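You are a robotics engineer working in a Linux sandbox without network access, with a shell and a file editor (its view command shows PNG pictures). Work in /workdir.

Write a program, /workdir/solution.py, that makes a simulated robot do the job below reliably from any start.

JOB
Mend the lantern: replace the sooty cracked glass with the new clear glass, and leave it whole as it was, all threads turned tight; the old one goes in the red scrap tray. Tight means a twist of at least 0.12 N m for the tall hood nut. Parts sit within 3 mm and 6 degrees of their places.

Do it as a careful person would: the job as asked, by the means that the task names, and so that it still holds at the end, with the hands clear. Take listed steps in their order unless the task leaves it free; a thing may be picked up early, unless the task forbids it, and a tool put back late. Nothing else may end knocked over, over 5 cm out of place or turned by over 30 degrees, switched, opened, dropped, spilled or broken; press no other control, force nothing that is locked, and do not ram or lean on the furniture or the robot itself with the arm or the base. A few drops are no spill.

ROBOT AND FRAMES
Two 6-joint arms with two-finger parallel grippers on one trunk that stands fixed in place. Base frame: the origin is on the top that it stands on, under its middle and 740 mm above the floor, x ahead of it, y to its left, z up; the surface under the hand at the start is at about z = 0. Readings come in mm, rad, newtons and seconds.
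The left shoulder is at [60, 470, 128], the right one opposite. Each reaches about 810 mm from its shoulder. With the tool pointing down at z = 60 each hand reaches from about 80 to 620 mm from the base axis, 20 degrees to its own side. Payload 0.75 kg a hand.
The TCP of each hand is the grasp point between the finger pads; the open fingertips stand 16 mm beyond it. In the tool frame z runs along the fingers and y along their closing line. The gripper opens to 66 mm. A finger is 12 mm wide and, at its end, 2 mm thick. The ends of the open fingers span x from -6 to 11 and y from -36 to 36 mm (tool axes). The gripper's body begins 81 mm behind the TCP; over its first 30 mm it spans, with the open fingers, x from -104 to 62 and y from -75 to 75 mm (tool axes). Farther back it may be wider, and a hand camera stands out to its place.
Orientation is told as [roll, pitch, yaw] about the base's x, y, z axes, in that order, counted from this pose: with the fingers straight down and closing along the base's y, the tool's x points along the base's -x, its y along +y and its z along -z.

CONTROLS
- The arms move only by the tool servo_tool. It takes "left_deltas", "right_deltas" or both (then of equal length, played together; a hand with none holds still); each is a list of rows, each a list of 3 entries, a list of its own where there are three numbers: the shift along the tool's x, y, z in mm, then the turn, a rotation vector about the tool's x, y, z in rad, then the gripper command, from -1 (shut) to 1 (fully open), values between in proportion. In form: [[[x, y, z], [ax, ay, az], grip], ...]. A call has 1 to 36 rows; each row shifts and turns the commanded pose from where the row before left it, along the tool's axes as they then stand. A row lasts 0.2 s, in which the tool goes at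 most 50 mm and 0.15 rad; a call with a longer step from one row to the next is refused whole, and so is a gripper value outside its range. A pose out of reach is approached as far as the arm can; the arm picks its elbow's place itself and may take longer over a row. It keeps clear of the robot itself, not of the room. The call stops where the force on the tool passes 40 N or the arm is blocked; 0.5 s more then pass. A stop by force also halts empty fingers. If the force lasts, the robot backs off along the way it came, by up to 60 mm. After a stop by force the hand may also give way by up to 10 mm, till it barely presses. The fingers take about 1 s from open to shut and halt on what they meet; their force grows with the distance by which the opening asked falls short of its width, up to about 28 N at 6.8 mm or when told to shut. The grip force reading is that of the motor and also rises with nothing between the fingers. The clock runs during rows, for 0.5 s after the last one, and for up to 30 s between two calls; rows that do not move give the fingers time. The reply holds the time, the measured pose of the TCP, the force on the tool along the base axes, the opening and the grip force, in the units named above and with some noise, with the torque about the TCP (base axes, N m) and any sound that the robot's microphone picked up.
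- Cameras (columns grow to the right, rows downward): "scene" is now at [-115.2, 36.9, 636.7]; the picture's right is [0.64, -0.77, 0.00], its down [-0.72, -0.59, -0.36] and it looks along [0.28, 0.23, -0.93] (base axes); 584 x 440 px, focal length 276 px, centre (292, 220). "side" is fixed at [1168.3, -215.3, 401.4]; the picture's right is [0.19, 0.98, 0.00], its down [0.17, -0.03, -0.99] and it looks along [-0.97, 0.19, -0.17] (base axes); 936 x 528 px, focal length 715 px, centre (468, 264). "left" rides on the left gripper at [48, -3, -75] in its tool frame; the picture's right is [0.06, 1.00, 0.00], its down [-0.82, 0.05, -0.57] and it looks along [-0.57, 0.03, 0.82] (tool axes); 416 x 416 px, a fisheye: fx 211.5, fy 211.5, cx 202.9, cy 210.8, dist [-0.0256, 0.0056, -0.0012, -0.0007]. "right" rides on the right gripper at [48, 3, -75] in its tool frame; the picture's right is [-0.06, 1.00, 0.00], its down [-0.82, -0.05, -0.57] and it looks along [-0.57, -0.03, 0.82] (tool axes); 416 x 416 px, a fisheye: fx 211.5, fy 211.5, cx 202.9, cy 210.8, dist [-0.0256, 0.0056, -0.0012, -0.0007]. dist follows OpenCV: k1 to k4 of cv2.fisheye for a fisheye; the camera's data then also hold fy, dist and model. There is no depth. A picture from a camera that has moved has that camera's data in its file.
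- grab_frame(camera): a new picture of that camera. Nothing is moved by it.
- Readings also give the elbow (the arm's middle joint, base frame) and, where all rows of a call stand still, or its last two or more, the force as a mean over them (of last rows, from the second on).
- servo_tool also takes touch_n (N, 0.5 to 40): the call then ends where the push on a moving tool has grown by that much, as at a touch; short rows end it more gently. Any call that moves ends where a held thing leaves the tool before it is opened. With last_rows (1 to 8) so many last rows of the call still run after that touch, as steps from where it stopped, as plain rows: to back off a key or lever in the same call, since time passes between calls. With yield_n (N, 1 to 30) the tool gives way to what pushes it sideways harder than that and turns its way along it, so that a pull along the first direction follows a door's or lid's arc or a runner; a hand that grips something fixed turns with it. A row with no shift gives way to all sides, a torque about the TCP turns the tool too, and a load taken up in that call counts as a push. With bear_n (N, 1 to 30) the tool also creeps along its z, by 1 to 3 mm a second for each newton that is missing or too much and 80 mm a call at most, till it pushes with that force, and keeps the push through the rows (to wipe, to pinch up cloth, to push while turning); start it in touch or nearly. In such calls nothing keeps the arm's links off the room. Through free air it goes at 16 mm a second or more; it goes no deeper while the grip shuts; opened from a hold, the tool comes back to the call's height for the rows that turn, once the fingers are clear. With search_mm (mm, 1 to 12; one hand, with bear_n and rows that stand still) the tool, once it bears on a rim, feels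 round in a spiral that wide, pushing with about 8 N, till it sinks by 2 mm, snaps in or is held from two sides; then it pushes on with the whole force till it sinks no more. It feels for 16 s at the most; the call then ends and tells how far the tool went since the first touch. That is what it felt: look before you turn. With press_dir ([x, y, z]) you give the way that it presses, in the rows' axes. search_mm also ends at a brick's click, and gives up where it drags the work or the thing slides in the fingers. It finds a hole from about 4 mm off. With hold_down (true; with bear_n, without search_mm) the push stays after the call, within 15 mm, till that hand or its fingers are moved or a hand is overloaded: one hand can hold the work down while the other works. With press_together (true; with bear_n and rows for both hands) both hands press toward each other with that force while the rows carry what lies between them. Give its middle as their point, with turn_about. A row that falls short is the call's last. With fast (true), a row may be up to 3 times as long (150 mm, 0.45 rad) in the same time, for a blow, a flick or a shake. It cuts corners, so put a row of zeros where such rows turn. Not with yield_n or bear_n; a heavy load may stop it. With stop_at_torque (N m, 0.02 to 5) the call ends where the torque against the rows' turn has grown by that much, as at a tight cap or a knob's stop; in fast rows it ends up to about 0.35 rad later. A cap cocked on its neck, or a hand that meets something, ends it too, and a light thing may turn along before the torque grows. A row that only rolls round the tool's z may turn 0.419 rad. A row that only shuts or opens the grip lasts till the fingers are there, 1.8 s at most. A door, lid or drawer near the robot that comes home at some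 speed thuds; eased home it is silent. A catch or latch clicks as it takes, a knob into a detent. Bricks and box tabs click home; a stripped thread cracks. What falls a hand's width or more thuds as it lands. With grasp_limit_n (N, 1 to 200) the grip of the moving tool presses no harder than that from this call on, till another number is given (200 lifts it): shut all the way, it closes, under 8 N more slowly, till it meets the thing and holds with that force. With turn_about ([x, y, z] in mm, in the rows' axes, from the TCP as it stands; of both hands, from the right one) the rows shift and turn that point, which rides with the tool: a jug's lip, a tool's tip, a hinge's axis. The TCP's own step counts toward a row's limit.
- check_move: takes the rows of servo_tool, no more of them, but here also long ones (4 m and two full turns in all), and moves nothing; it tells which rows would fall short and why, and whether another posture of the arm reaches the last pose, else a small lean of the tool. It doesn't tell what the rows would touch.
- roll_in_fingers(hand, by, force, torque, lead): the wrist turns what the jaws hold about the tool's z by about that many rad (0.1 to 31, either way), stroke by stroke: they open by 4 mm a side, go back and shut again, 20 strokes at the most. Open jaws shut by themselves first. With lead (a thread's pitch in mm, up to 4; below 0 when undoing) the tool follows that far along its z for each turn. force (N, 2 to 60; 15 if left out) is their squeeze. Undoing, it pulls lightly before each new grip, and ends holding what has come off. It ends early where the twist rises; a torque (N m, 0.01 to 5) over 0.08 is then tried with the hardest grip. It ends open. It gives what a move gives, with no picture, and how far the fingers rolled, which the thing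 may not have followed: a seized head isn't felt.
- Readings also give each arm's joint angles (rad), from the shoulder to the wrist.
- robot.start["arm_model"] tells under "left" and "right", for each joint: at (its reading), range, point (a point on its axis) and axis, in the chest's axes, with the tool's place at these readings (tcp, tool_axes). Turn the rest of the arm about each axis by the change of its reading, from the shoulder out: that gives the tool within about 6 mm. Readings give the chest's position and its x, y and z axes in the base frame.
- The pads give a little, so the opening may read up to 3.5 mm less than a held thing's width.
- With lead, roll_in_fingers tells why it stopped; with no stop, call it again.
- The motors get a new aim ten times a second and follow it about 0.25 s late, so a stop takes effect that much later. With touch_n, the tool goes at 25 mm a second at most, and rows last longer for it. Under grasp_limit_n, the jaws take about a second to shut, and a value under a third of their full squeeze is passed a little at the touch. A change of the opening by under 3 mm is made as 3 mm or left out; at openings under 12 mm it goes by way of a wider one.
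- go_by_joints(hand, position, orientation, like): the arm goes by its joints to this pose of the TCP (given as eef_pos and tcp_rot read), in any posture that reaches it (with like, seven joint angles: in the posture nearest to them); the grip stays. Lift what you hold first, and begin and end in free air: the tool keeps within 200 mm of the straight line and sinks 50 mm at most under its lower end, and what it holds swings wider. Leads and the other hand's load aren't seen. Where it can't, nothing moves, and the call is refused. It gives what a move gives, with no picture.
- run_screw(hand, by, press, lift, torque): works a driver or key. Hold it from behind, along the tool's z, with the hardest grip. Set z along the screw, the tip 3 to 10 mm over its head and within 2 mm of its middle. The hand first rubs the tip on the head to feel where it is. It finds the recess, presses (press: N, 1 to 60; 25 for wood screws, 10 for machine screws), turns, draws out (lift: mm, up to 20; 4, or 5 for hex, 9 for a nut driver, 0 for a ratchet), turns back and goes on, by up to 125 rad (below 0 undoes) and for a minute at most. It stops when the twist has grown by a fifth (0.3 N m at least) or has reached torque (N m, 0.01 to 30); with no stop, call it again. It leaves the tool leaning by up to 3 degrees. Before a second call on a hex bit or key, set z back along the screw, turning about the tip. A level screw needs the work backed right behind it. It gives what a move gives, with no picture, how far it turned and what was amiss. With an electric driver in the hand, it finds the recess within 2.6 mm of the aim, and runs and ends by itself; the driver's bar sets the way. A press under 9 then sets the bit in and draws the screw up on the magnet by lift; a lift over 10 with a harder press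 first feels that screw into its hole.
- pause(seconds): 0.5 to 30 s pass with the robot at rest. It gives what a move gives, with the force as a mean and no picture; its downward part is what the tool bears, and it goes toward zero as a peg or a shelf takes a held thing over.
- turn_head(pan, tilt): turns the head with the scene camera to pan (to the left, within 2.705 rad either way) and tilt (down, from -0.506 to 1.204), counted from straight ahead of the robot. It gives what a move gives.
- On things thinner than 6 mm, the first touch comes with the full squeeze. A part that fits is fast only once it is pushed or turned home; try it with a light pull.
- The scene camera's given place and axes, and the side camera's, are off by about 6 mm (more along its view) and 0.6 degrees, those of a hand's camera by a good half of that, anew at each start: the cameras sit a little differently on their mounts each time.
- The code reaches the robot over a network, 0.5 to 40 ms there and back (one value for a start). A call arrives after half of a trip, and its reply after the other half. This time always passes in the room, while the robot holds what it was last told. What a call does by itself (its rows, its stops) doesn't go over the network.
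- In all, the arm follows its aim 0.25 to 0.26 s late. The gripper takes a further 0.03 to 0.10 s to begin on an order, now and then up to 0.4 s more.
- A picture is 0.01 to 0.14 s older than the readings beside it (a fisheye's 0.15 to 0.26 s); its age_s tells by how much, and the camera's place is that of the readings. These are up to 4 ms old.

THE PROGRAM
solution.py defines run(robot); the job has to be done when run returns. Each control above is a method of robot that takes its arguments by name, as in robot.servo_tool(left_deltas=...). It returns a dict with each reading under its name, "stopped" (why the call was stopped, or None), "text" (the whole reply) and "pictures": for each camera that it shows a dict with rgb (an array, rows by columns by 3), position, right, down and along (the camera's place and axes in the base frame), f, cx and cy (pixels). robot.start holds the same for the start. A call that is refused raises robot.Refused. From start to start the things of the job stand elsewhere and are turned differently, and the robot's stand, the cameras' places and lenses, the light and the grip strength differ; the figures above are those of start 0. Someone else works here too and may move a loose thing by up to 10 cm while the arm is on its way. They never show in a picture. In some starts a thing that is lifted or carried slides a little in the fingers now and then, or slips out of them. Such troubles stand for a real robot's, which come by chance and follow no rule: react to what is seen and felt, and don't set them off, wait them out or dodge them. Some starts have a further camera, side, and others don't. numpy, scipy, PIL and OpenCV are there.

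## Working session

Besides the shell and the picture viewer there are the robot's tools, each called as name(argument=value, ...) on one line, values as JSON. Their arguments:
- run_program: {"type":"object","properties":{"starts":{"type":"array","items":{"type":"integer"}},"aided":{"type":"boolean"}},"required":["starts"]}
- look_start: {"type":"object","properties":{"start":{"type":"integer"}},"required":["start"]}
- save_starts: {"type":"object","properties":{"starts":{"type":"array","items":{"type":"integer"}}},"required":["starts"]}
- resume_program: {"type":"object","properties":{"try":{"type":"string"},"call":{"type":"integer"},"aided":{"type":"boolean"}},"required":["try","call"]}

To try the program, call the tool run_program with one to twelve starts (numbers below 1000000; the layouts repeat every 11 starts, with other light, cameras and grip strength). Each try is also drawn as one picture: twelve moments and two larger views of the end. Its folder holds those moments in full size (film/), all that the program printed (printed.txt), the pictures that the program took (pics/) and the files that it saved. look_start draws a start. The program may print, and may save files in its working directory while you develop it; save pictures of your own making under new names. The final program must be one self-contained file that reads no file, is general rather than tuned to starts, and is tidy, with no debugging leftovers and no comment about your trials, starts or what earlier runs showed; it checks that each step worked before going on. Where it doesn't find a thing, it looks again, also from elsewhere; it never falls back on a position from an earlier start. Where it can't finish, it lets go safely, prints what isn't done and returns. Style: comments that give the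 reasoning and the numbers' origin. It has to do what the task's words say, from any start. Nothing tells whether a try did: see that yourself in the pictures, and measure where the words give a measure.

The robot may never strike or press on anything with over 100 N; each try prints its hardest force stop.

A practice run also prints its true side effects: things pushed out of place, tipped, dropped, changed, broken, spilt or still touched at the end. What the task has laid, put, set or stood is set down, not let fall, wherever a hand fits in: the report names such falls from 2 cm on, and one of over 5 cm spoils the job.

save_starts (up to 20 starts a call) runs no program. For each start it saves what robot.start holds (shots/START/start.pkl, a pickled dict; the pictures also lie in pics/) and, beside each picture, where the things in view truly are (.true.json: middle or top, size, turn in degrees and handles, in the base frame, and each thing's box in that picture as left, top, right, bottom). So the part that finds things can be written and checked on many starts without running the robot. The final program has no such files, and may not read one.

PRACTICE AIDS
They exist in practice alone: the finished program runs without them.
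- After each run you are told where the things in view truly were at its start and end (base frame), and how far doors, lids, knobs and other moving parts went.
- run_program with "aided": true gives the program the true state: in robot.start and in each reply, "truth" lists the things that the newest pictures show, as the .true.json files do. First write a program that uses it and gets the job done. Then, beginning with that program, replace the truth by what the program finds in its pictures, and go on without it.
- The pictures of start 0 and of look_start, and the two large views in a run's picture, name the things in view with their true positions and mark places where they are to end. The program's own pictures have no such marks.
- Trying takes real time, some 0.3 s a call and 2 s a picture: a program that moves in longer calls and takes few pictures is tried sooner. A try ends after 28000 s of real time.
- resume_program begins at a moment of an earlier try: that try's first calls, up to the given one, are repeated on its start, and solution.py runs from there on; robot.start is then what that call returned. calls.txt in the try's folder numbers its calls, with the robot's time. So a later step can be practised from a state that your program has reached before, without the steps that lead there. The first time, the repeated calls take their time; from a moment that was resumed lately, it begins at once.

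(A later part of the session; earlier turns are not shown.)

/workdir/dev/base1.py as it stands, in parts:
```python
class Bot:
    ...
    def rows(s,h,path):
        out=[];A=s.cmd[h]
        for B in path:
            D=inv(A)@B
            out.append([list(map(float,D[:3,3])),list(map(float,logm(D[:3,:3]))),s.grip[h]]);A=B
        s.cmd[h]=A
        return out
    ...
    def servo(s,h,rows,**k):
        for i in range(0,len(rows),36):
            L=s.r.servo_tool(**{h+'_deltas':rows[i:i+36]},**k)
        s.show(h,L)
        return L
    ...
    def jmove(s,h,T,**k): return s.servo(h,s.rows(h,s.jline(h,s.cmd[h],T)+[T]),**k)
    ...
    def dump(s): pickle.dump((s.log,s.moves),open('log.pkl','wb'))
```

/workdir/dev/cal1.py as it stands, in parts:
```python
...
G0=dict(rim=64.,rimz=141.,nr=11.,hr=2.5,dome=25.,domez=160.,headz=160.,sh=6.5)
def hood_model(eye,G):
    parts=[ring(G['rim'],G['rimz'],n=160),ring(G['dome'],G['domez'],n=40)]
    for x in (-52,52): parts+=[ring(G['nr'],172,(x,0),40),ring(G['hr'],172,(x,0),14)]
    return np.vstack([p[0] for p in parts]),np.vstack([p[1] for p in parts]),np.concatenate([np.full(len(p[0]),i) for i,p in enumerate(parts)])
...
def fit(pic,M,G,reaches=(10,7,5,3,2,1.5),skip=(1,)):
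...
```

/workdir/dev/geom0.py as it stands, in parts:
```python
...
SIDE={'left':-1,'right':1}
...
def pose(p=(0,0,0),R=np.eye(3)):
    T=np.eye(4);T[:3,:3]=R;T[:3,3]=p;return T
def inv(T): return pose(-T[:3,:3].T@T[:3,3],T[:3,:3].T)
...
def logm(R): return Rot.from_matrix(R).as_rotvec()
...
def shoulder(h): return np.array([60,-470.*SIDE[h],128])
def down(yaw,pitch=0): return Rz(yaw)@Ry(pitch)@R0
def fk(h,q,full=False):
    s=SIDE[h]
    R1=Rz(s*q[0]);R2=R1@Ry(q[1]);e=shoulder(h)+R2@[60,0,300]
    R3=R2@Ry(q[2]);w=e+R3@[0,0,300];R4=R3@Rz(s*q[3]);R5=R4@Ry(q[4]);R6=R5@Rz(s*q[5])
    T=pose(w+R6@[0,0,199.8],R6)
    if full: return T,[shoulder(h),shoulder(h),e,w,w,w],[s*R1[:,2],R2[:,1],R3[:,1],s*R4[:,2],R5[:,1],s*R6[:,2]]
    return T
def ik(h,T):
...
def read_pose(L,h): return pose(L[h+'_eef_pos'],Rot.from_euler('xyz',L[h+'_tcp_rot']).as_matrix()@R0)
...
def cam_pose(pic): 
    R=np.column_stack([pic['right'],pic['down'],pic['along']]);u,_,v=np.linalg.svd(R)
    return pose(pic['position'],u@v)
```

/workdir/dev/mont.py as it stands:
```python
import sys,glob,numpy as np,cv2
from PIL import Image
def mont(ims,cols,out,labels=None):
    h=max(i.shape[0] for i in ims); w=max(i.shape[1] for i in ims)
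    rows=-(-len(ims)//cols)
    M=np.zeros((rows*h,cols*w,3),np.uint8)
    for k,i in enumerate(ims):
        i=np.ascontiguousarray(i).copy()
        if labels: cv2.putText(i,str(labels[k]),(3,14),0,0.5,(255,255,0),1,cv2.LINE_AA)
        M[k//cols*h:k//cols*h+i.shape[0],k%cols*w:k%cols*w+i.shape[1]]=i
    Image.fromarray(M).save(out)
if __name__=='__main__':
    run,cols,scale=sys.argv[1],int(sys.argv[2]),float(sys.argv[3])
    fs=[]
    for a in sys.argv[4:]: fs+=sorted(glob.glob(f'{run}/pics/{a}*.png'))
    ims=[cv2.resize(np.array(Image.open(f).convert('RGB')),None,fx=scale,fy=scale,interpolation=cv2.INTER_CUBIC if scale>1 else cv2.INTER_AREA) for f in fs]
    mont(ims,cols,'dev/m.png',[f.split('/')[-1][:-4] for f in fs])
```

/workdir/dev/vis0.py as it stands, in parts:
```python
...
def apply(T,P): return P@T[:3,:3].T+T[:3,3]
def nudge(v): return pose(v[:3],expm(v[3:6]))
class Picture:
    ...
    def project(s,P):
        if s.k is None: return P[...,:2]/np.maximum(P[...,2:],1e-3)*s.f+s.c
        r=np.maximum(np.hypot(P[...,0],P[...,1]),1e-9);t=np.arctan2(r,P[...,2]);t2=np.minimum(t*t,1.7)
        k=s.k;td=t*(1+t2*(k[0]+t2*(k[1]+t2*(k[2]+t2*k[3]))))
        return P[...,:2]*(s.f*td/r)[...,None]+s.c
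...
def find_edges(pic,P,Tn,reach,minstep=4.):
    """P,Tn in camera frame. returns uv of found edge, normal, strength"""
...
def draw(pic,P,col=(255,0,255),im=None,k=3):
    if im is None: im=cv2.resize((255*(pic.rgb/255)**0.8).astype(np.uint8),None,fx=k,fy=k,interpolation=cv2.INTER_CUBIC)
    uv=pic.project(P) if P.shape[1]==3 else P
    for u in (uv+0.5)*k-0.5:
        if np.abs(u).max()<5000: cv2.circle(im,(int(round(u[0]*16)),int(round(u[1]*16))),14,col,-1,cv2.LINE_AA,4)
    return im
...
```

View /workdir/dev/m.png

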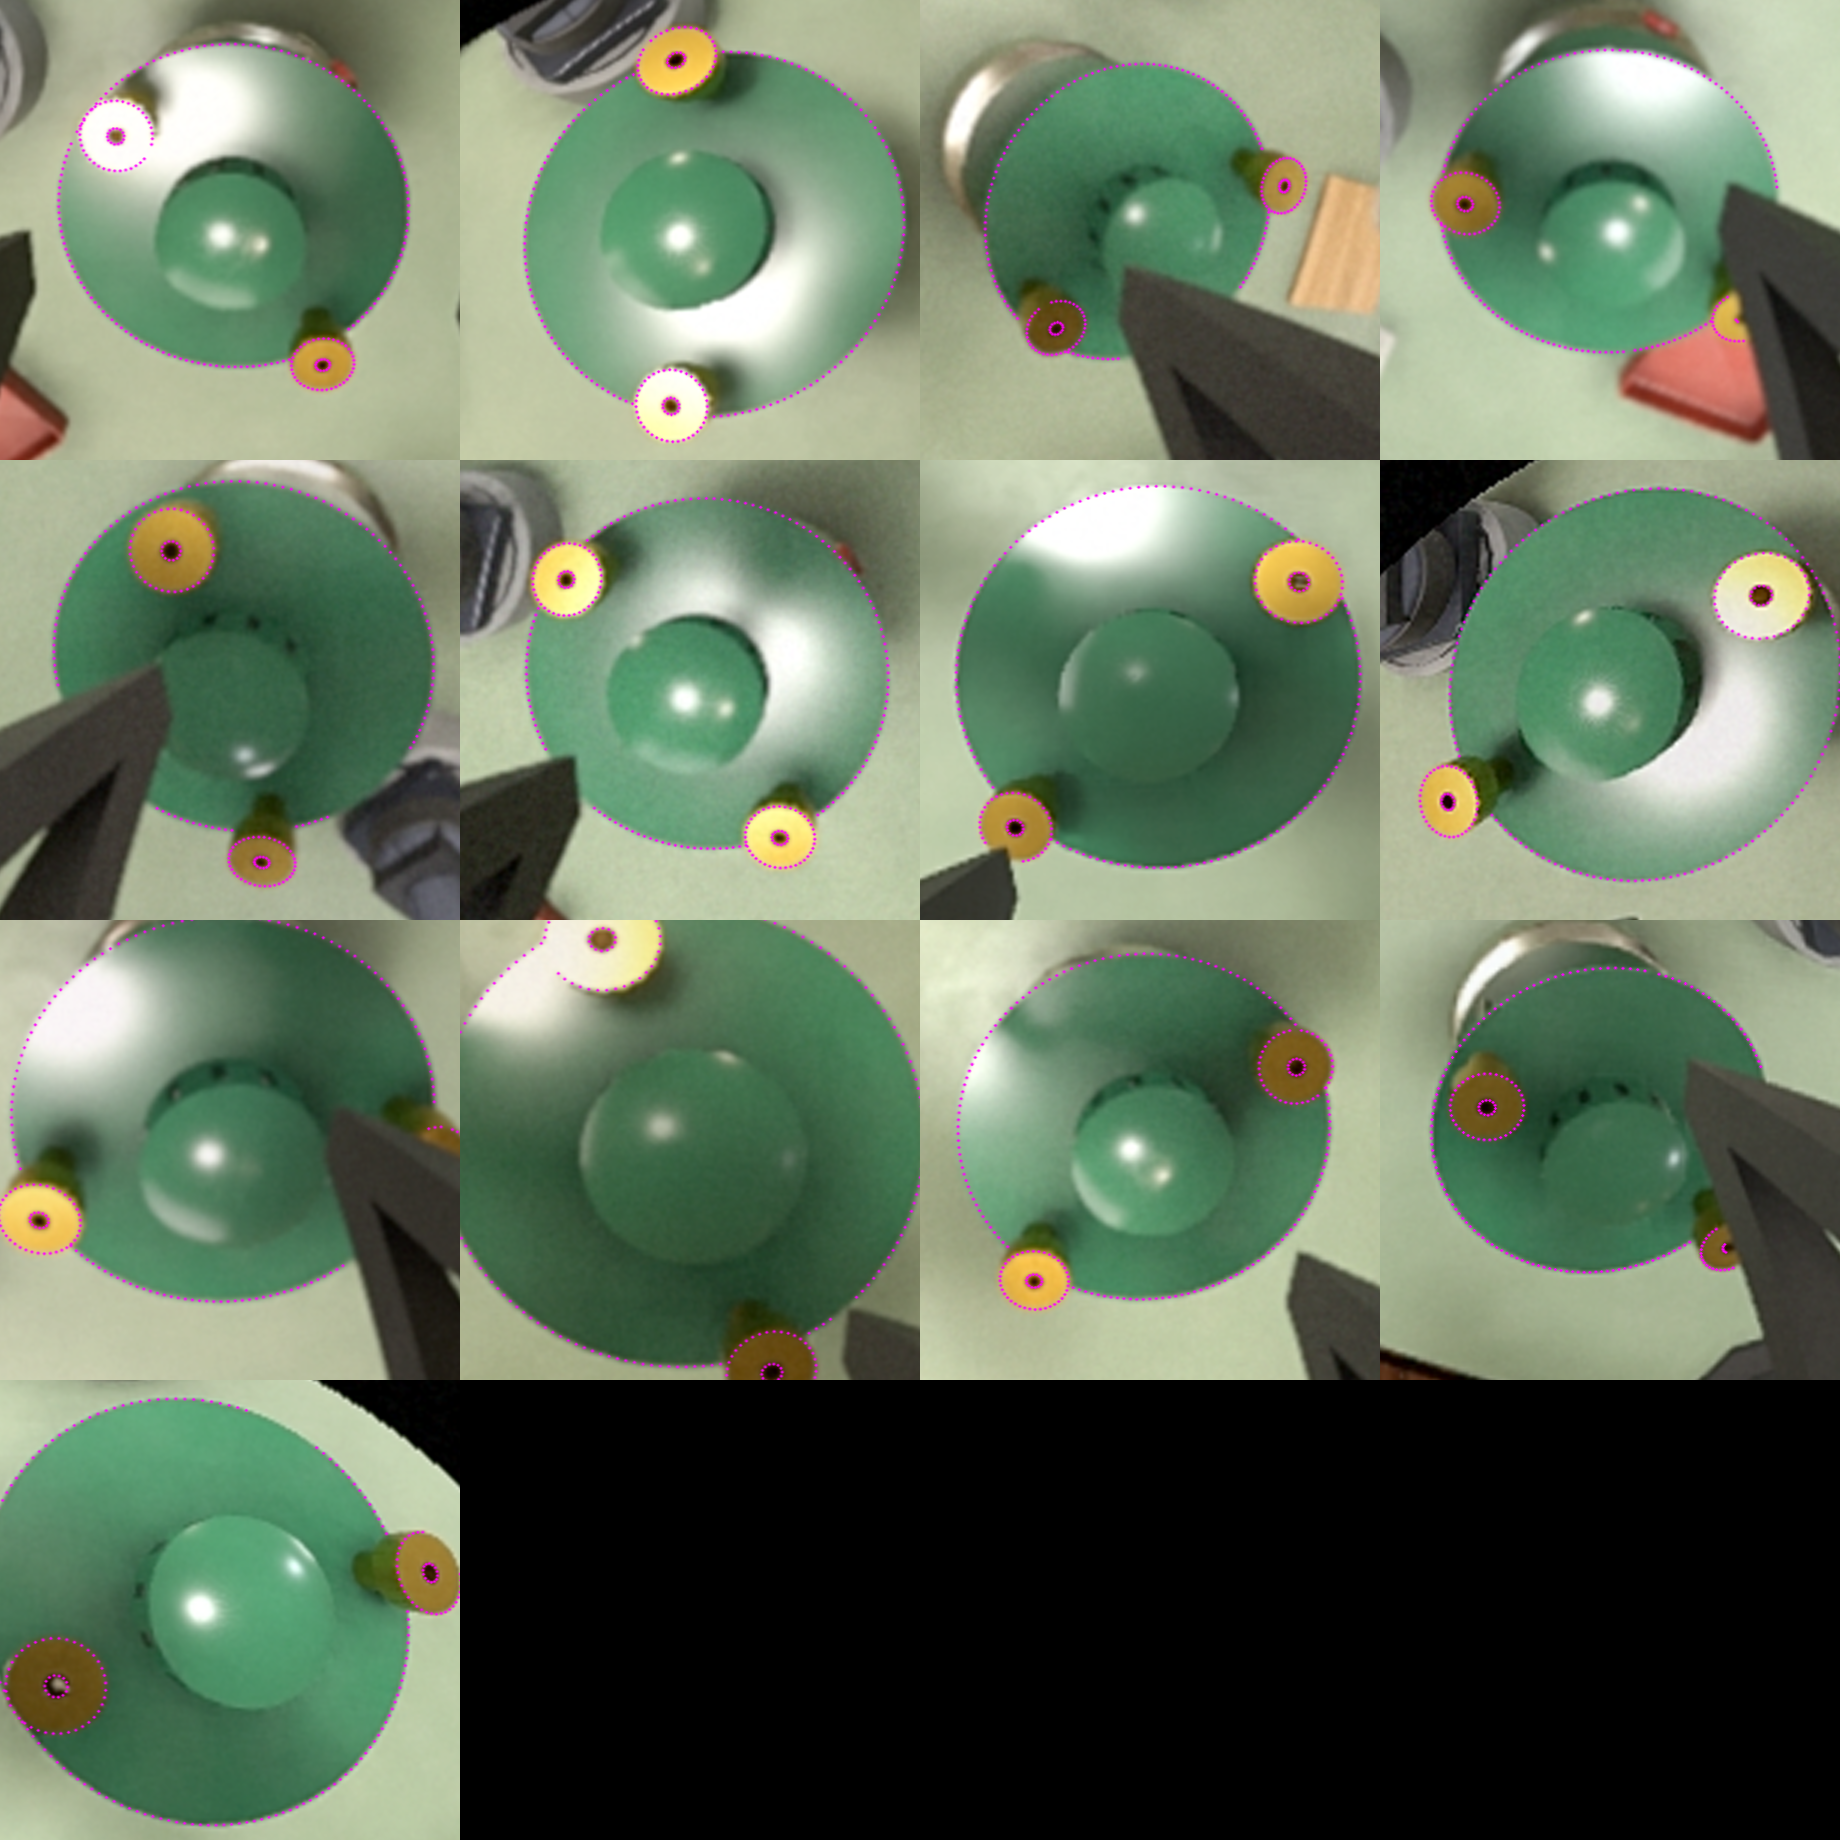

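```bash
cd /workdir; cat > dev/cal2.py <<'E'
__name__='x';exec(open('dev/cal1.py').read())
out=pickle.load(open('dev/cal1.pkl','rb'))
keys=['rim','rimz','nr','hr']
G=dict(G0)
for it in range(2):
    H=np.zeros((4,4));g=np.zeros(4)
    for o in out:
        pic=Picture(o['e']['pic'])
        if it: o['M'],o['ok'],o['uv'],o['n'],o['st'],o['med']=fit(pic,o['M'],G,(2,1.5))
        ok=o['ok'];C=pose([0,0,150])
        def res(v):
            G2={**G,**{k:G[k]+v[6+i] for i,k in enumerate(keys)}}
            P,_,_=hood_model(None,G2)
            return ((pic.project(apply(o['M']@C@nudge(v)@inv(C),P[ok]))-o['uv'][ok])*o['n'][ok]).sum(1)
        r=res(np.zeros(10));J=np.column_stack([(res(np.eye(10)[i]*1e-4)-r)/1e-4 for i in range(10)])
        w=np.minimum(o['st'][ok]/20,1)**2/(1+(r/0.25)**2)
        A=J.T@(J*w[:,None]);b=J.T@(w*r)
        o['cov']=np.linalg.inv(A[:6,:6]+np.eye(6)*1e-6)*0.25**2
        K=A[6:,:6]@np.linalg.inv(A[:6,:6]+np.eye(6)*1e-6);H+=A[6:,6:]-K@A[:6,6:];g+=b[6:]-K@b[:6]
    d=-np.linalg.solve(H,g)
    for i,k in enumerate(keys): G[k]+=d[i]
    print(G,np.median([o['med'] for o in out]))
print(np.median([np.sqrt(np.diag(o['cov'])) for o in out],0))
pickle.dump(out,open('dev/cal2.pkl','wb'))
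E
python3 dev/cal2.py
cat > dev/cal3.py <<'E'
__name__='x';exec(open('dev/cal1.py').read())
np.set_printoptions(precision=2,suppress=True,linewidth=170)
out=pickle.load(open('dev/cal2.pkl','rb'))
from collections import defaultdict
S=defaultdict(list)
for o in out: S[(o['f'],o['e']['cam'])].append(o)
def gravity(h,q):
    T,pts,ax=fk(h,q,True)
    ms=[(0.8,(pts[1]+pts[2])/2,2),(0.65,pts[2]*0.45+pts[3]*0.55,3),(0.75,pts[3]+80*T[:3,2],6)]
    return np.array([sum(ax[i]@np.cross((c-pts[i])/1000,[0,0,-9.81*m]) for m,c,n in ms if i<n) for i in range(6)])
import matplotlib; matplotlib.use('Agg'); import matplotlib.pyplot as plt
fig,axs=plt.subplots(4,6,figsize=(18,11))
for kk,((f,h),os_) in enumerate(S.items()):
    mounts=[inv(read_pose(o['e']['read'],h))@cam_pose(o['e']['pic']) for o in os_]
    mt=pose(np.mean([m[:3,3] for m in mounts],0),Rot.from_matrix([m[:3,:3] for m in mounts]).mean().as_matrix())
    if kk<2: print(h,mt.round(4).tolist(),np.std([m[:3,3] for m in mounts],0))
    qs=[ik(h,cam_pose(o['e']['pic'])@inv(mt)) for o in os_]
    Ws=[np.linalg.cholesky(np.linalg.inv(o['cov']+np.diag([.3,.3,.3,.002,.002,.002])**2)).T for o in os_]
    gs=[gravity(h,q) for q in qs];C=pose([0,0,150])
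    def errs(v):
        E=[]
        for o,q,g in zip(os_,qs,gs):
            dq=v[:6]+np.r_[0,v[12:16],0]*g
            D=inv(C)@inv(o['M'])@inv(fk(h,q+dq)@mt@nudge(v[6:12]))@o['L']@nudge([v[16],v[17],0,0,0,v[18]])@C
            E.append(np.r_[D[:3,3],logm(D[:3,:3])])
        return np.array(E)
    sig=np.r_[[.05]*6,[2.5]*3,[.005]*3,[.02]*4,.4,.4,.007]
    r=least_squares(lambda v:np.r_[np.concatenate([W@e for W,e in zip(Ws,errs(v))]),v/sig],np.zeros(19),loss='soft_l1',x_scale=sig)
    v=r.x;E=errs(v)
    print(f[9:17],h[0],'off',np.degrees(v[:6]),'mt',v[6:9],np.degrees(v[9:12]),'c',np.degrees(v[12:16]),'res',1.48*np.median(np.abs(E),0)*[1,1,1,57,57,57])
    if kk<4:
        dq=np.array([ik(h,o['L']@nudge([v[16],v[17],0,0,0,v[18]])@inv(o['M'])@inv(mt@nudge(v[6:12])))-q for o,q in zip(os_,qs)])
        lag=np.array([ik(h,o['e']['cmd'][h])-q for o,q in zip(os_,qs)])
        for j in range(6):
            x=np.array(gs)[:,j] if 0<j<5 else np.degrees(lag[:,j])
            axs[kk,j].scatter(x,np.degrees(dq[:,j]),c=np.sign(lag[:,j]),cmap='bwr')
plt.tight_layout();plt.savefig('dev/m.png',dpi=80)
E
python3 -c "import matplotlib" ; python3 dev/cal3.py
```

```text
{'rim': np.float64(64.03797569397749), 'rimz': np.float64(141.24074305642455), 'nr': np.float64(11.039323696199862), 'hr': np.float64(2.4400299507545387), 'dome': 25.0, 'domez': 160.0, 'headz': 160.0, 'sh': 6.5} 0.13116168880389667
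{'rim': np.float64(64.04578473250866), 'rimz': np.float64(141.37031379938549), 'nr': np.float64(11.056932909554952), 'hr': np.float64(2.409117846904956), 'dome': 25.0, 'domez': 160.0, 'headz': 160.0, 'sh': 6.5} 0.12171891632995993
[0.03579329 0.04298119 0.08654624 0.00116121 0.00145967 0.0011664 ]Traceback (most recent call last):
  File "<string>", line 1, in <module>
    import matplotlib
ModuleNotFoundError: No module named 'matplotlib'
Traceback (most recent call last):
  File "/workdir/dev/cal3.py", line 11, in <module>
    import matplotlib; matplotlib.use('Agg'); import matplotlib.pyplot as plt
    ^^^^^^^^^^^^^^^^^
ModuleNotFoundError: No module named 'matplotlib'
```

```bash
cd /workdir; cat >> dev/mont.py <<'E'
def plot(series,size=(300,220),title='',lines=False):
    """series: list of (x,y,color)"""
    W,H=size;im=np.full((H,W,3),255,np.uint8)
    xs=np.concatenate([np.asarray(s[0],float) for s in series]);ys=np.concatenate([np.asarray(s[1],float) for s in series])
    x0,x1,y0,y1=xs.min(),xs.max()+1e-9,ys.min(),ys.max()+1e-9
    f=lambda x,y:(int(45+(x-x0)/(x1-x0)*(W-55)),int(H-20-(y-y0)/(y1-y0)*(H-40)))
    for x,y,c in series:
        pts=[f(a,b) for a,b in zip(x,y)]
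        for p in pts: cv2.circle(im,p,2,c,-1)
        if lines: cv2.polylines(im,[np.array(pts)],False,c,1)
    for t,p in [('%.2f'%y1,(0,24)),('%.2f'%y0,(0,H-20)),('%.2f'%x0,(40,H-4)),('%.2f'%x1,(W-50,H-4)),(title,(80,12))]: cv2.putText(im,t,p,0,0.4,(0,0,0),1,cv2.LINE_AA)
    cv2.rectangle(im,(0,0),(W-1,H-1),(150,150,150))
    return im
E
python3 - <<'E'
s=open('/workdir/dev/cal3.py').read()
s=s.replace("import matplotlib; matplotlib.use('Agg'); import matplotlib.pyplot as plt\nfig,axs=plt.subplots(4,6,figsize=(18,11))","from mont import plot\nims=[]")
s=s.replace("axs[kk,j].scatter(x,np.degrees(dq[:,j]),c=np.sign(lag[:,j]),cmap='bwr')","p=lag[:,j]>0;ims.append(plot([(x[p],np.degrees(dq[p,j]),(255,0,0)),(x[~p],np.degrees(dq[~p,j]),(0,0,255))],(260,200),'j%d'%j))")
s=s.replace("plt.tight_layout();plt.savefig('dev/m.png',dpi=80)","mont(ims,6,'dev/m.png')")
open('/workdir/dev/cal3.py','w').write(s)
E
python3 dev/cal3.py
```

```text
left [[0.0589, -0.8171, -0.5735, 47.6633], [0.9983, 0.0481, 0.034, -2.5347], [-0.0002, -0.5745, 0.8185, -74.5245], [0.0, 0.0, 0.0, 1.0]] [0.29 0.23 0.15]
start1/l l off [-1.1  -0.24 -0.55  3.41  0.4  -0.43] mt [-4.5  -2.94  7.57] [-0.01 -0.02  0.02] c [ 0.02  0.11  0.26 -0.11] res [0.25 0.21 0.3  0.17 0.1  0.2 ]
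right [[-0.0602, -0.8163, -0.5744, 47.7689], [0.9982, -0.0494, -0.0343, 2.8438], [-0.0004, -0.5755, 0.8178, -74.0283], [0.0, 0.0, 0.0, 1.0]] [0.18 0.14 0.13]
start1/l r off [ 0.38  0.18 -1.97 -0.89  0.38  4.46] mt [ 0.47 -1.65  2.39] [ 0.02 -0.07 -0.03] c [ 0.02  0.41  0.14 -0.76] res [0.23 0.33 0.32 0.15 0.12 0.15]
start10/ l off [-1.57 -0.19 -0.03  4.3   1.13 -1.07] mt [-0.43 -0.26 -9.4 ] [-0.22 -0.05 -0.02] c [ 0.03 -0.09  0.26  0.34] res [0.33 0.26 0.19 0.19 0.15 0.21]
start10/ r off [-1.22 -0.44 -3.02  1.83  1.3   2.62] mt [0.89 0.32 2.37] [0.07 0.06 0.05] c [ 0.04  0.78 -0.   -0.42] res [0.17 0.21 0.2  0.2  0.1  0.13]
start12/ l off [-1.17 -0.29 -0.46  3.45  0.46 -0.33] mt [2.76 1.43 7.42] [-0.11 -0.14 -0.12] c [0.03 0.09 0.42 0.12] res [0.12 0.32 0.36 0.22 0.19 0.1 ]
start12/ r off [ 0.41  0.21 -1.18 -0.76  0.21  4.71] mt [-0.49  3.79 -4.39] [-0.02  0.12  0.13] c [-0.    0.17  0.46 -0.14] res [0.28 0.28 0.32 0.17 0.14 0.07]
start3/l l off [ 2.45  0.85 -2.19 -2.51 -1.42 -2.54] mt [ 0.91 -0.48 10.18] [0.05 0.26 0.17] c [-0.08  0.35  0.84 -0.21] res [0.37 0.21 0.36 0.3  0.2  0.1 ]
start5/l l off [-1.43 -0.13  0.75  4.42  0.12  3.85] mt [-0.74  0.99 -2.58] [ 0.04 -0.23 -0.17] c [-0.01 -0.32  0.42 -0.17] res [0.45 0.64 0.64 0.21 0.39 0.22]
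start5/l r off [ 0.03  0.06 -1.37  0.23  0.17  4.85] mt [-4.39  0.03 -1.54] [ 0.1  -0.22 -0.07] c [ 0.01  0.37  0.35 -0.64] res [0.37 0.2  0.41 0.28 0.19 0.14]
start9/l l off [ 0.79  0.62 -2.06 -3.02  1.37  1.86] mt [ 1.3  -2.49 -4.11] [ 0.22 -0.16 -0.15] c [-0.01  0.35  0.4   0.44] res [0.29 0.21 0.32 0.2  0.19 0.13]
start9/l r off [-0.94  0.85 -0.64  1.18  1.94  0.33] mt [-1.04  1.24 -8.59] [0.14 0.07 0.06] c [-0.04 -0.   -0.06  0.26] res [0.3  0.6  0.38 0.19 0.11 0.22]
```

View /workdir/dev/m.png

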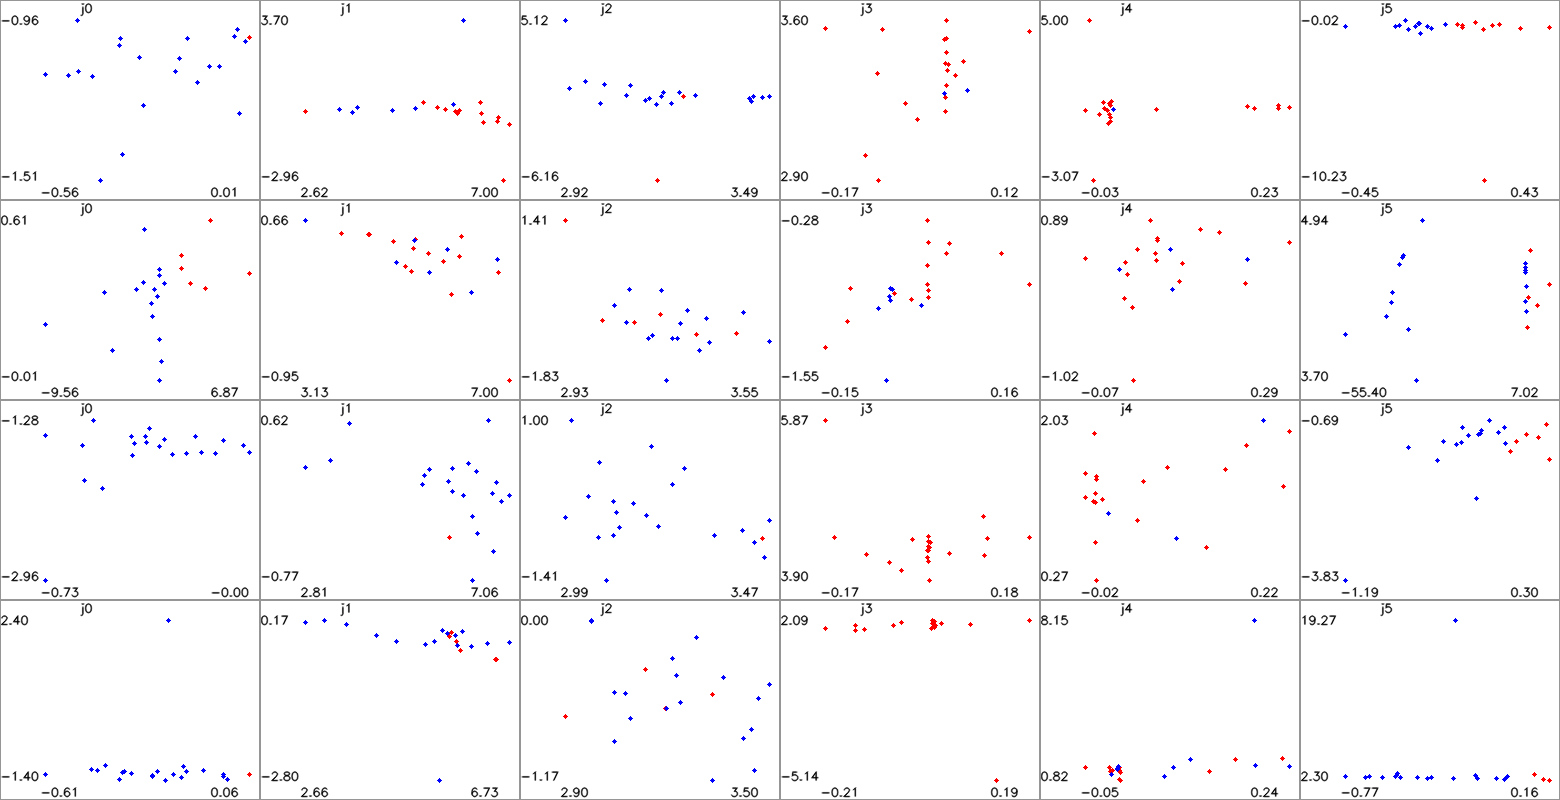

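```bash
cd /workdir; python3 - <<'E'
s=open('/workdir/dev/cal3.py').read()
s=s.replace("    if kk<4:\n","    RES[(f,h)]=(mt,v,np.linalg.inv(r.jac.T@r.jac))\n    if 0:\n").replace("ims=[]","RES={}").replace("mont(ims,6,'dev/m.png')","pickle.dump(RES,open('dev/cal3.pkl','wb'));print([np.sqrt(np.diag(v[2]))[6:9] for v in RES.values()])")
s=s.replace("[2.5]*3","3,3,7").replace("    print(f[9:17]","    0 and print(f[9:17]").replace("if kk<2","if 0")
open('/workdir/dev/cal3.py','w').write(s)
E
python3 dev/cal3.py; python3 - <<'E'
import pickle,sys,cv2,numpy as np
sys.path.insert(0,'dev');from mont import mont
log,_=pickle.load(open('runs/003_start9/log.pkl','rb'))
es=[e for e in log if e['tag']=='finger']
print([e['read'][e['cam']+'_gripper_width'] for e in es])
mont([cv2.resize((255*(e['pic']['rgb'][140:400,10:400]/255)**0.6).astype(np.uint8),None,fx=1.5,fy=1.5,interpolation=cv2.INTER_CUBIC) for e in es[:6]],3,'dev/m.png')
E
```

```text
[array([0.3 , 0.44, 0.62]), array([0.36, 0.39, 0.66]), array([0.37, 0.45, 0.67]), array([0.31, 0.35, 0.52]), array([0.31, 0.42, 0.61]), array([0.39, 0.41, 0.65]), array([0.36, 0.51, 0.66]), array([0.43, 0.48, 0.71]), array([0.36, 0.38, 0.56]), array([0.38, 0.35, 0.54]), array([0.35, 0.34, 0.54])]
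[65.9, 50.0, 32.9, 21.8, 10.0, 0.0, 65.5, 65.9, 50.0, 32.9, 21.8, 10.0, 0.0, 65.9]
```

View /workdir/dev/m.png

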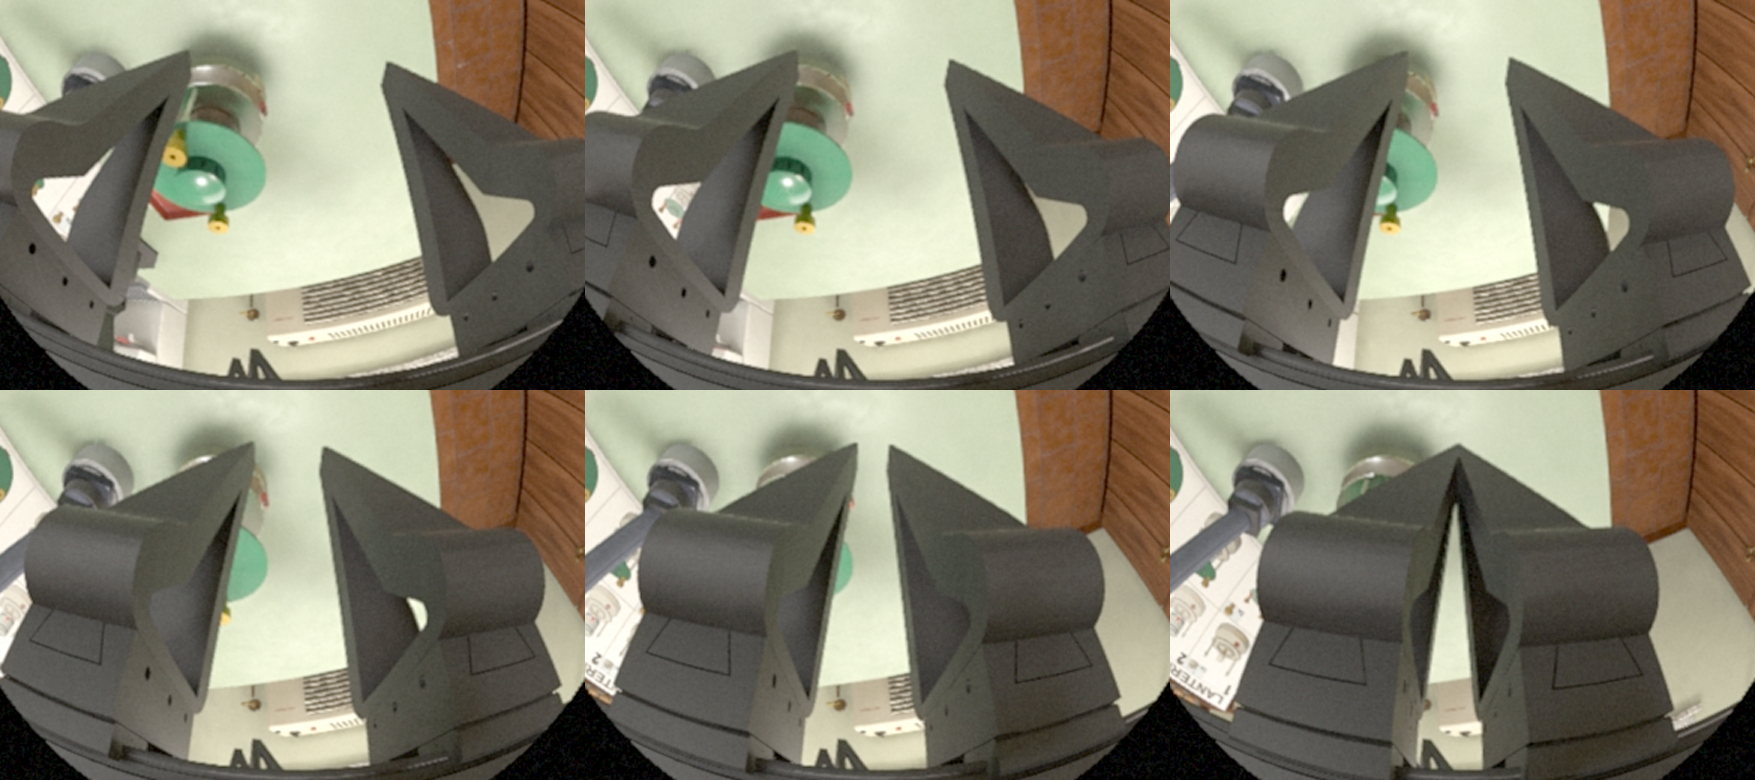

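```bash
cd /workdir; cat > dev/cal4.py <<'E'
__name__='x';exec(open('dev/cal1.py').read())
np.set_printoptions(precision=2,suppress=True,linewidth=170)
RES=pickle.load(open('dev/cal3.pkl','rb'))
D=[]
keys=list(RES)
for f in sorted({k[0] for k in keys}):
    log,_=pickle.load(open(f,'rb'))
    for e in log:
        if e['tag']=='finger' and (f,e['cam']) in RES: D.append((keys.index((f,e['cam'])),Picture(e['pic']),e['read'][e['cam']+'_gripper_width']))
k=keys.index(('runs/003_start9/log.pkl','left'));mt,v,_=RES[keys[k]];M=inv(mt@nudge(v[6:12]));pic=D[0][1]
obs={'N':[(188,51,-1,65.9),(388,62,1,65.9),(272,53,-1,10),(305,55,1,10)],'F':[(190,75,-1,65.9),(383,88,1,65.9),(272,75,-1,10)],
 'O':[(45,122,-1,65.9),(535,138,1,65.9),(143,123,-1,10),(440,135,1,10)],'E':[(125,297,-1,65.9),(430,308,1,65.9),(233,315,-1,10),(330,320,1,10)]}
X={}
for n,o in obs.items():
    r=least_squares(lambda p:np.concatenate([pic.project(apply(M,np.array([p[0],s*(w/2+p[1]),p[2]])))-[x/1.5+9.8,y/1.5+139.8] for x,y,s,w in o]),[0,0,0.]);X[n]=r.x;print(n,r.x,r.fun)
# lines: tip (N->F), outer(N->O), far (F->E)
L0=np.array([[X['N']*.85+X['F']*.15,X['N']*.15+X['F']*.85],[X['N']*.95+X['O']*.05,X['N']*.15+X['O']*.85],[X['F']*.96+X['E']*.04,X['F']*.15+X['E']*.85]])
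def model(L,w):
    P=[];Tn=[]
    for s in(-1,1):
        for (a,b),n in zip(L,(6,24,30)):
            p=a+(b-a)*np.linspace(0,1,n)[:,None];p[:,1]=s*(p[:,1]+w/2);P.append(p);t=(b-a)*[1,s,1];Tn.append(np.tile(t/np.linalg.norm(t),(n,1)))
    return np.vstack(P),np.vstack(Tn)
x=np.zeros(18+6*len(keys))
Ws=[np.linalg.cholesky(np.linalg.inv(RES[k][2][6:12,6:12])).T for k in keys]
def Mof(x,k): mt,v,_=RES[keys[k]];return inv(mt@nudge(v[6:12]+x[18+6*k:24+6*k]))
D=[d for d in D if d[2]>5]
for reach in (5,3,2,1.5):
    L=L0+x[:18].reshape(3,2,3);O=[]
    for k,pic,w in D:
        M=Mof(x,k);P,Tn=model(L,w);O.append(find_edges(pic,apply(M,P),Tn@M[:3,:3].T,reach))
    def res(x):
        L=L0+x[:18].reshape(3,2,3);Ms=[Mof(x,k) for k in range(len(keys))]
        r=[((pic.project(apply(Ms[k],model(L,w)[0]))-uv)*n).sum(1)*np.minimum(st/30,1) for (k,pic,w),(uv,n,st) in zip(D,O)]
        return np.concatenate(r+[x[:18]/30]+[0.4*W@x[18+6*k:24+6*k] for k,W in enumerate(Ws)])
    r=least_squares(res,x,loss='soft_l1',f_scale=0.3,x_scale=np.r_[np.ones(18),np.tile([1,1,1,.01,.01,.01],len(keys))],max_nfev=6);x=r.x
    print(np.median(np.abs(r.fun)))
L=L0+x[:18].reshape(3,2,3);print(L.round(2).tolist());print(x[18:].reshape(-1,6)*[1,1,1,57,57,57])
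for h in SIDE: print(h,np.mean([RES[k][0] for k in keys if k[1]==h],0).round(4).tolist())
pickle.dump(L,open('dev/cal4.pkl','wb'))
mont([draw(pic,apply(Mof(x,k),model(L,w)[0]),k=2)[280:700,100:740] for k,pic,w in D[3::17]],2,'dev/m.png')
E
time python3 dev/cal4.py
```

```text
N [ 9.14  0.25 15.05] [-0.66 -0.27 -0.5  -0.29 -0.42  0.28 -0.55  0.15]
F [ 1.19 -0.3  12.99] [-0.58 -0.22 -0.38 -2.05 -0.04  2.13]
O [ 16.71  23.67 -33.12] [-4.63 -4.81 -4.01  0.73 -2.9   0.62 -3.92  2.23]
E [-24.73   6.6  -54.11] [-0.63 -0.04 -0.18 -0.05 -2.31  0.52 -2.69 -0.64]
0.22008314464353063
0.14979025695280196
0.10289171539856445
0.10042923519654434
[[[6.32, 0.02, 15.46], [1.16, -0.04, 15.3]], [[8.99, 3.2, 12.34], [16.43, 19.63, -24.95]], [[-2.34, 0.24, 12.18], [-21.8, 5.69, -40.51]]]
[[-0.75 -0.12 -0.16 -0.03  0.29 -0.29]
 [-0.31 -0.36  0.6   0.08 -0.02 -0.  ]
 [-0.19 -0.22  1.33  0.12  0.29 -0.09]
 [ 0.29  0.66 -0.41 -0.01 -0.1  -0.09]
 [-0.01 -0.29 -0.05 -0.    0.29 -0.43]
 [ 0.48 -0.14 -0.46 -0.04 -0.19  0.33]
 [-0.5   1.64 -2.36 -0.06 -0.02  0.15]
 [-0.79 -1.32  1.38 -0.03  0.13  0.01]
 [ 0.29  0.04 -0.28 -0.01 -0.24  0.25]
 [-0.65  0.75 -0.08  0.07  0.24 -0.12]
 [ 0.28  0.06  0.61  0.01 -0.22  0.32]]
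left [[0.0597, -0.8165, -0.5742, 48.0236], [0.9982, 0.0488, 0.0344, -2.8112], [-0.0001, -0.5752, 0.818, -74.4992], [0.0, 0.0, 0.0, 1.0]]
right [[-0.0601, -0.8168, -0.5738, 47.9946], [0.9982, -0.049, -0.0348, 2.8391], [0.0003, -0.5749, 0.8182, -74.0178], [0.0, 0.0, 0.0, 1.0]]
real	0m31.654s
user	0m34.953s
sys	0m0.360s
```

```bash
cd /workdir; cat > dev/lag.py <<'E'
__name__='x';exec(open('dev/cal1.py').read())
from mont import plot
np.set_printoptions(precision=2,suppress=True,linewidth=170)
ims=[]
for f,h in [('runs/003_start9/log.pkl','left'),('runs/003_start9/log.pkl','right'),('runs/003_start5/log.pkl','right'),('runs/003_start3/log.pkl','left')]:
    _,mv=pickle.load(open(f,'rb'));mv=[m for m in mv if m[0]==h]
    qc=np.array([ik(h,m[1]) for m in mv]);qm=np.array([ik(h,read_pose(m[2],h)) for m in mv])
    tau=[]
    for m,q in zip(mv,qm):
        T,pts,ax=fk(h,q,True);F=np.array(m[2][h+'_wrist_force']);M=np.array(m[2][h+'_ft_torque'])
        tau.append([a@(np.cross((T[:3,3]-p)/1000,F)+M) for p,a in zip(pts,ax)])
    tau=np.array(tau)[1:];d=np.diff(qc,axis=0);lag=np.degrees(qc-qm)[1:]
    for j in range(6):
        p=d[:,j]>0.01;n=d[:,j]<-0.01;z=~p&~n
        ims.append(plot([(tau[m,j],lag[m,j],c) for m,c in((p,(255,0,0)),(n,(0,0,255)),(z,(0,160,0)))],(260,200),'j%d lag vs tau'%j))
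mont(ims,6,'dev/m.png')
E
python3 dev/lag.py
```

```text
(no output)
```

View /workdir/dev/m.png

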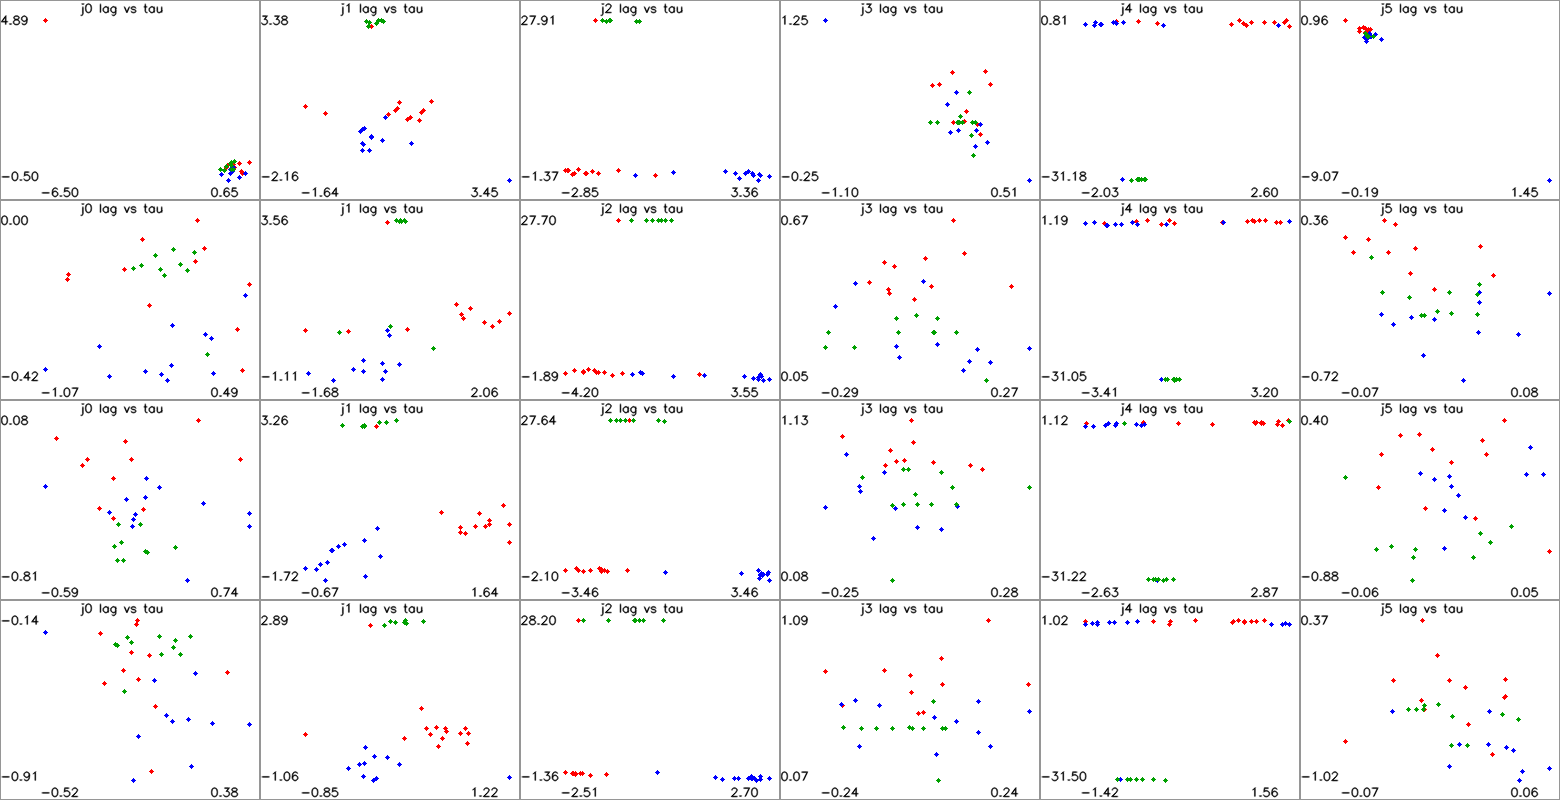

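```bash
cd /workdir; cat dev/geom0.py dev/base1.py > solution.py; cat >> solution.py <<'E'
def run(robot):
    b=Bot(robot); b.verbose=False
    import os
    print(os.getcwd(), os.path.exists('/workdir/dev/cal3.pkl'))
    h='left';S=shoulder(h)
    for r,z in ((480,230),(300,230)):
        T=pose([S[0]+r*np.cos(-0.6),S[1]+r*np.sin(-0.6),z],down(-0.6))
        b.jmove(h,T);q0=ik(h,T)
        for x in np.r_[np.arange(0,1.5,.1),np.arange(1.5,-1.5,-.1),np.arange(-1.5,.5,.1),1.5,1.5,0,0,-1.5,-1.5,0,0]:
            b.servo(h,b.rows(h,[fk(h,q0+np.radians(x)*np.array([1,-1,1,1,1,1]))]))
    b.dump()
E
```

```text
(no output)
```

run_program(starts=[3,5])

```text
start 3: the program ran to its end; ended at 114 s after 148 calls; force stops 0; side effects: none; picture: runs/004_start3/film.png
truly, at the start (base frame, mm): lantern tank middle [68.0, 150.0, 75.0], turned 117.0 degrees; new clear glass middle [-241.0, 177.0, 43.0], turned 59.0 degrees; green hood middle [66.0, 149.0, 154.0], turned 117.0 degrees; tall hood nut middle [90.0, 103.0, 157.0], turned 117.0 degrees; tall hood nut middle [42.0, 195.0, 157.0], turned 117.0 degrees; sooty cracked glass middle [66.0, 149.0, 101.0], turned 117.0 degrees; scrap top [239.0, -240.0, 4.0], turned 116.0 degrees; red scrap tray middle [239.0, -240.0, 13.0], turned 116.0 degrees
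truly, at the end (base frame, mm): lantern tank middle [68.0, 150.0, 75.0], turned 117.0 degrees; new clear glass middle [-241.0, 177.0, 43.0], turned 59.0 degrees; green hood middle [66.0, 149.0, 154.0], turned 117.0 degrees; tall hood nut middle [90.0, 103.0, 157.0], turned 117.0 degrees; tall hood nut middle [42.0, 195.0, 157.0], turned 117.0 degrees; sooty cracked glass middle [66.0, 149.0, 101.0], turned 117.0 degrees; scrap top [239.0, -240.0, 4.0], turned 116.0 degrees; red scrap tray middle [239.0, -240.0, 13.0], turned 116.0 degrees
/workdir/runs/004_start3 True

start 5: the program ran to its end; ended at 113 s after 148 calls; force stops 0; side effects: none; picture: runs/004_start5/film.png
truly, at the start (base frame, mm): lantern tank middle [206.0, -32.0, 75.0], turned 33.0 degrees; new clear glass middle [89.0, 200.0, 43.0], turned 124.0 degrees; green hood middle [205.0, -30.0, 154.0], turned 33.0 degrees; tall hood nut middle [162.0, -59.0, 157.0], turned 33.0 degrees; tall hood nut middle [249.0, -2.0, 157.0], turned 33.0 degrees; sooty cracked glass middle [205.0, -30.0, 101.0], turned 33.0 degrees; scrap top [66.0, -264.0, 4.0], turned 63.0 degrees; red scrap tray middle [66.0, -264.0, 13.0], turned 63.0 degrees
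truly, at the end (base frame, mm): lantern tank middle [206.0, -32.0, 75.0], turned 33.0 degrees; new clear glass middle [89.0, 200.0, 43.0], turned 124.0 degrees; green hood middle [205.0, -30.0, 154.0], turned 33.0 degrees; tall hood nut middle [162.0, -59.0, 157.0], turned 33.0 degrees; tall hood nut middle [249.0, -2.0, 157.0], turned 33.0 degrees; sooty cracked glass middle [205.0, -30.0, 101.0], turned 33.0 degrees; scrap top [66.0, -264.0, 4.0], turned 63.0 degrees; spare glass board middle [60.0, 218.0, 4.0], turned 107.0 degrees; red scrap tray middle [66.0, -264.0, 13.0], turned 63.0 degrees
/workdir/runs/004_start5 True
```

```bash
cd /workdir; cat > dev/lag.py <<'E'
__name__='x';exec(open('dev/cal1.py').read())
from mont import plot
ims=[];h='left'
for f in sorted(glob.glob('runs/004*/log.pkl')):
    _,mv=pickle.load(open(f,'rb'));n=len(mv)//2
    for m_ in (mv[:n],mv[n:]):
        qc=np.degrees([ik(h,m[1]) for m in m_]);qm=np.degrees([ik(h,read_pose(m[2],h)) for m in m_]);q0=qc[0]
        for j in range(6):
            ims.append(plot([((qc-q0)[:-8,j],(qc-qm)[:-8,j],(255,0,0)),((qc-q0)[-8:,j],(qc-qm)[-8:,j],(0,0,255))],(260,200),'j%d lag vs cmd'%j,True))
mont(ims,6,'dev/m.png')
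E
python3 dev/lag.py
```

```text
(no output)
```

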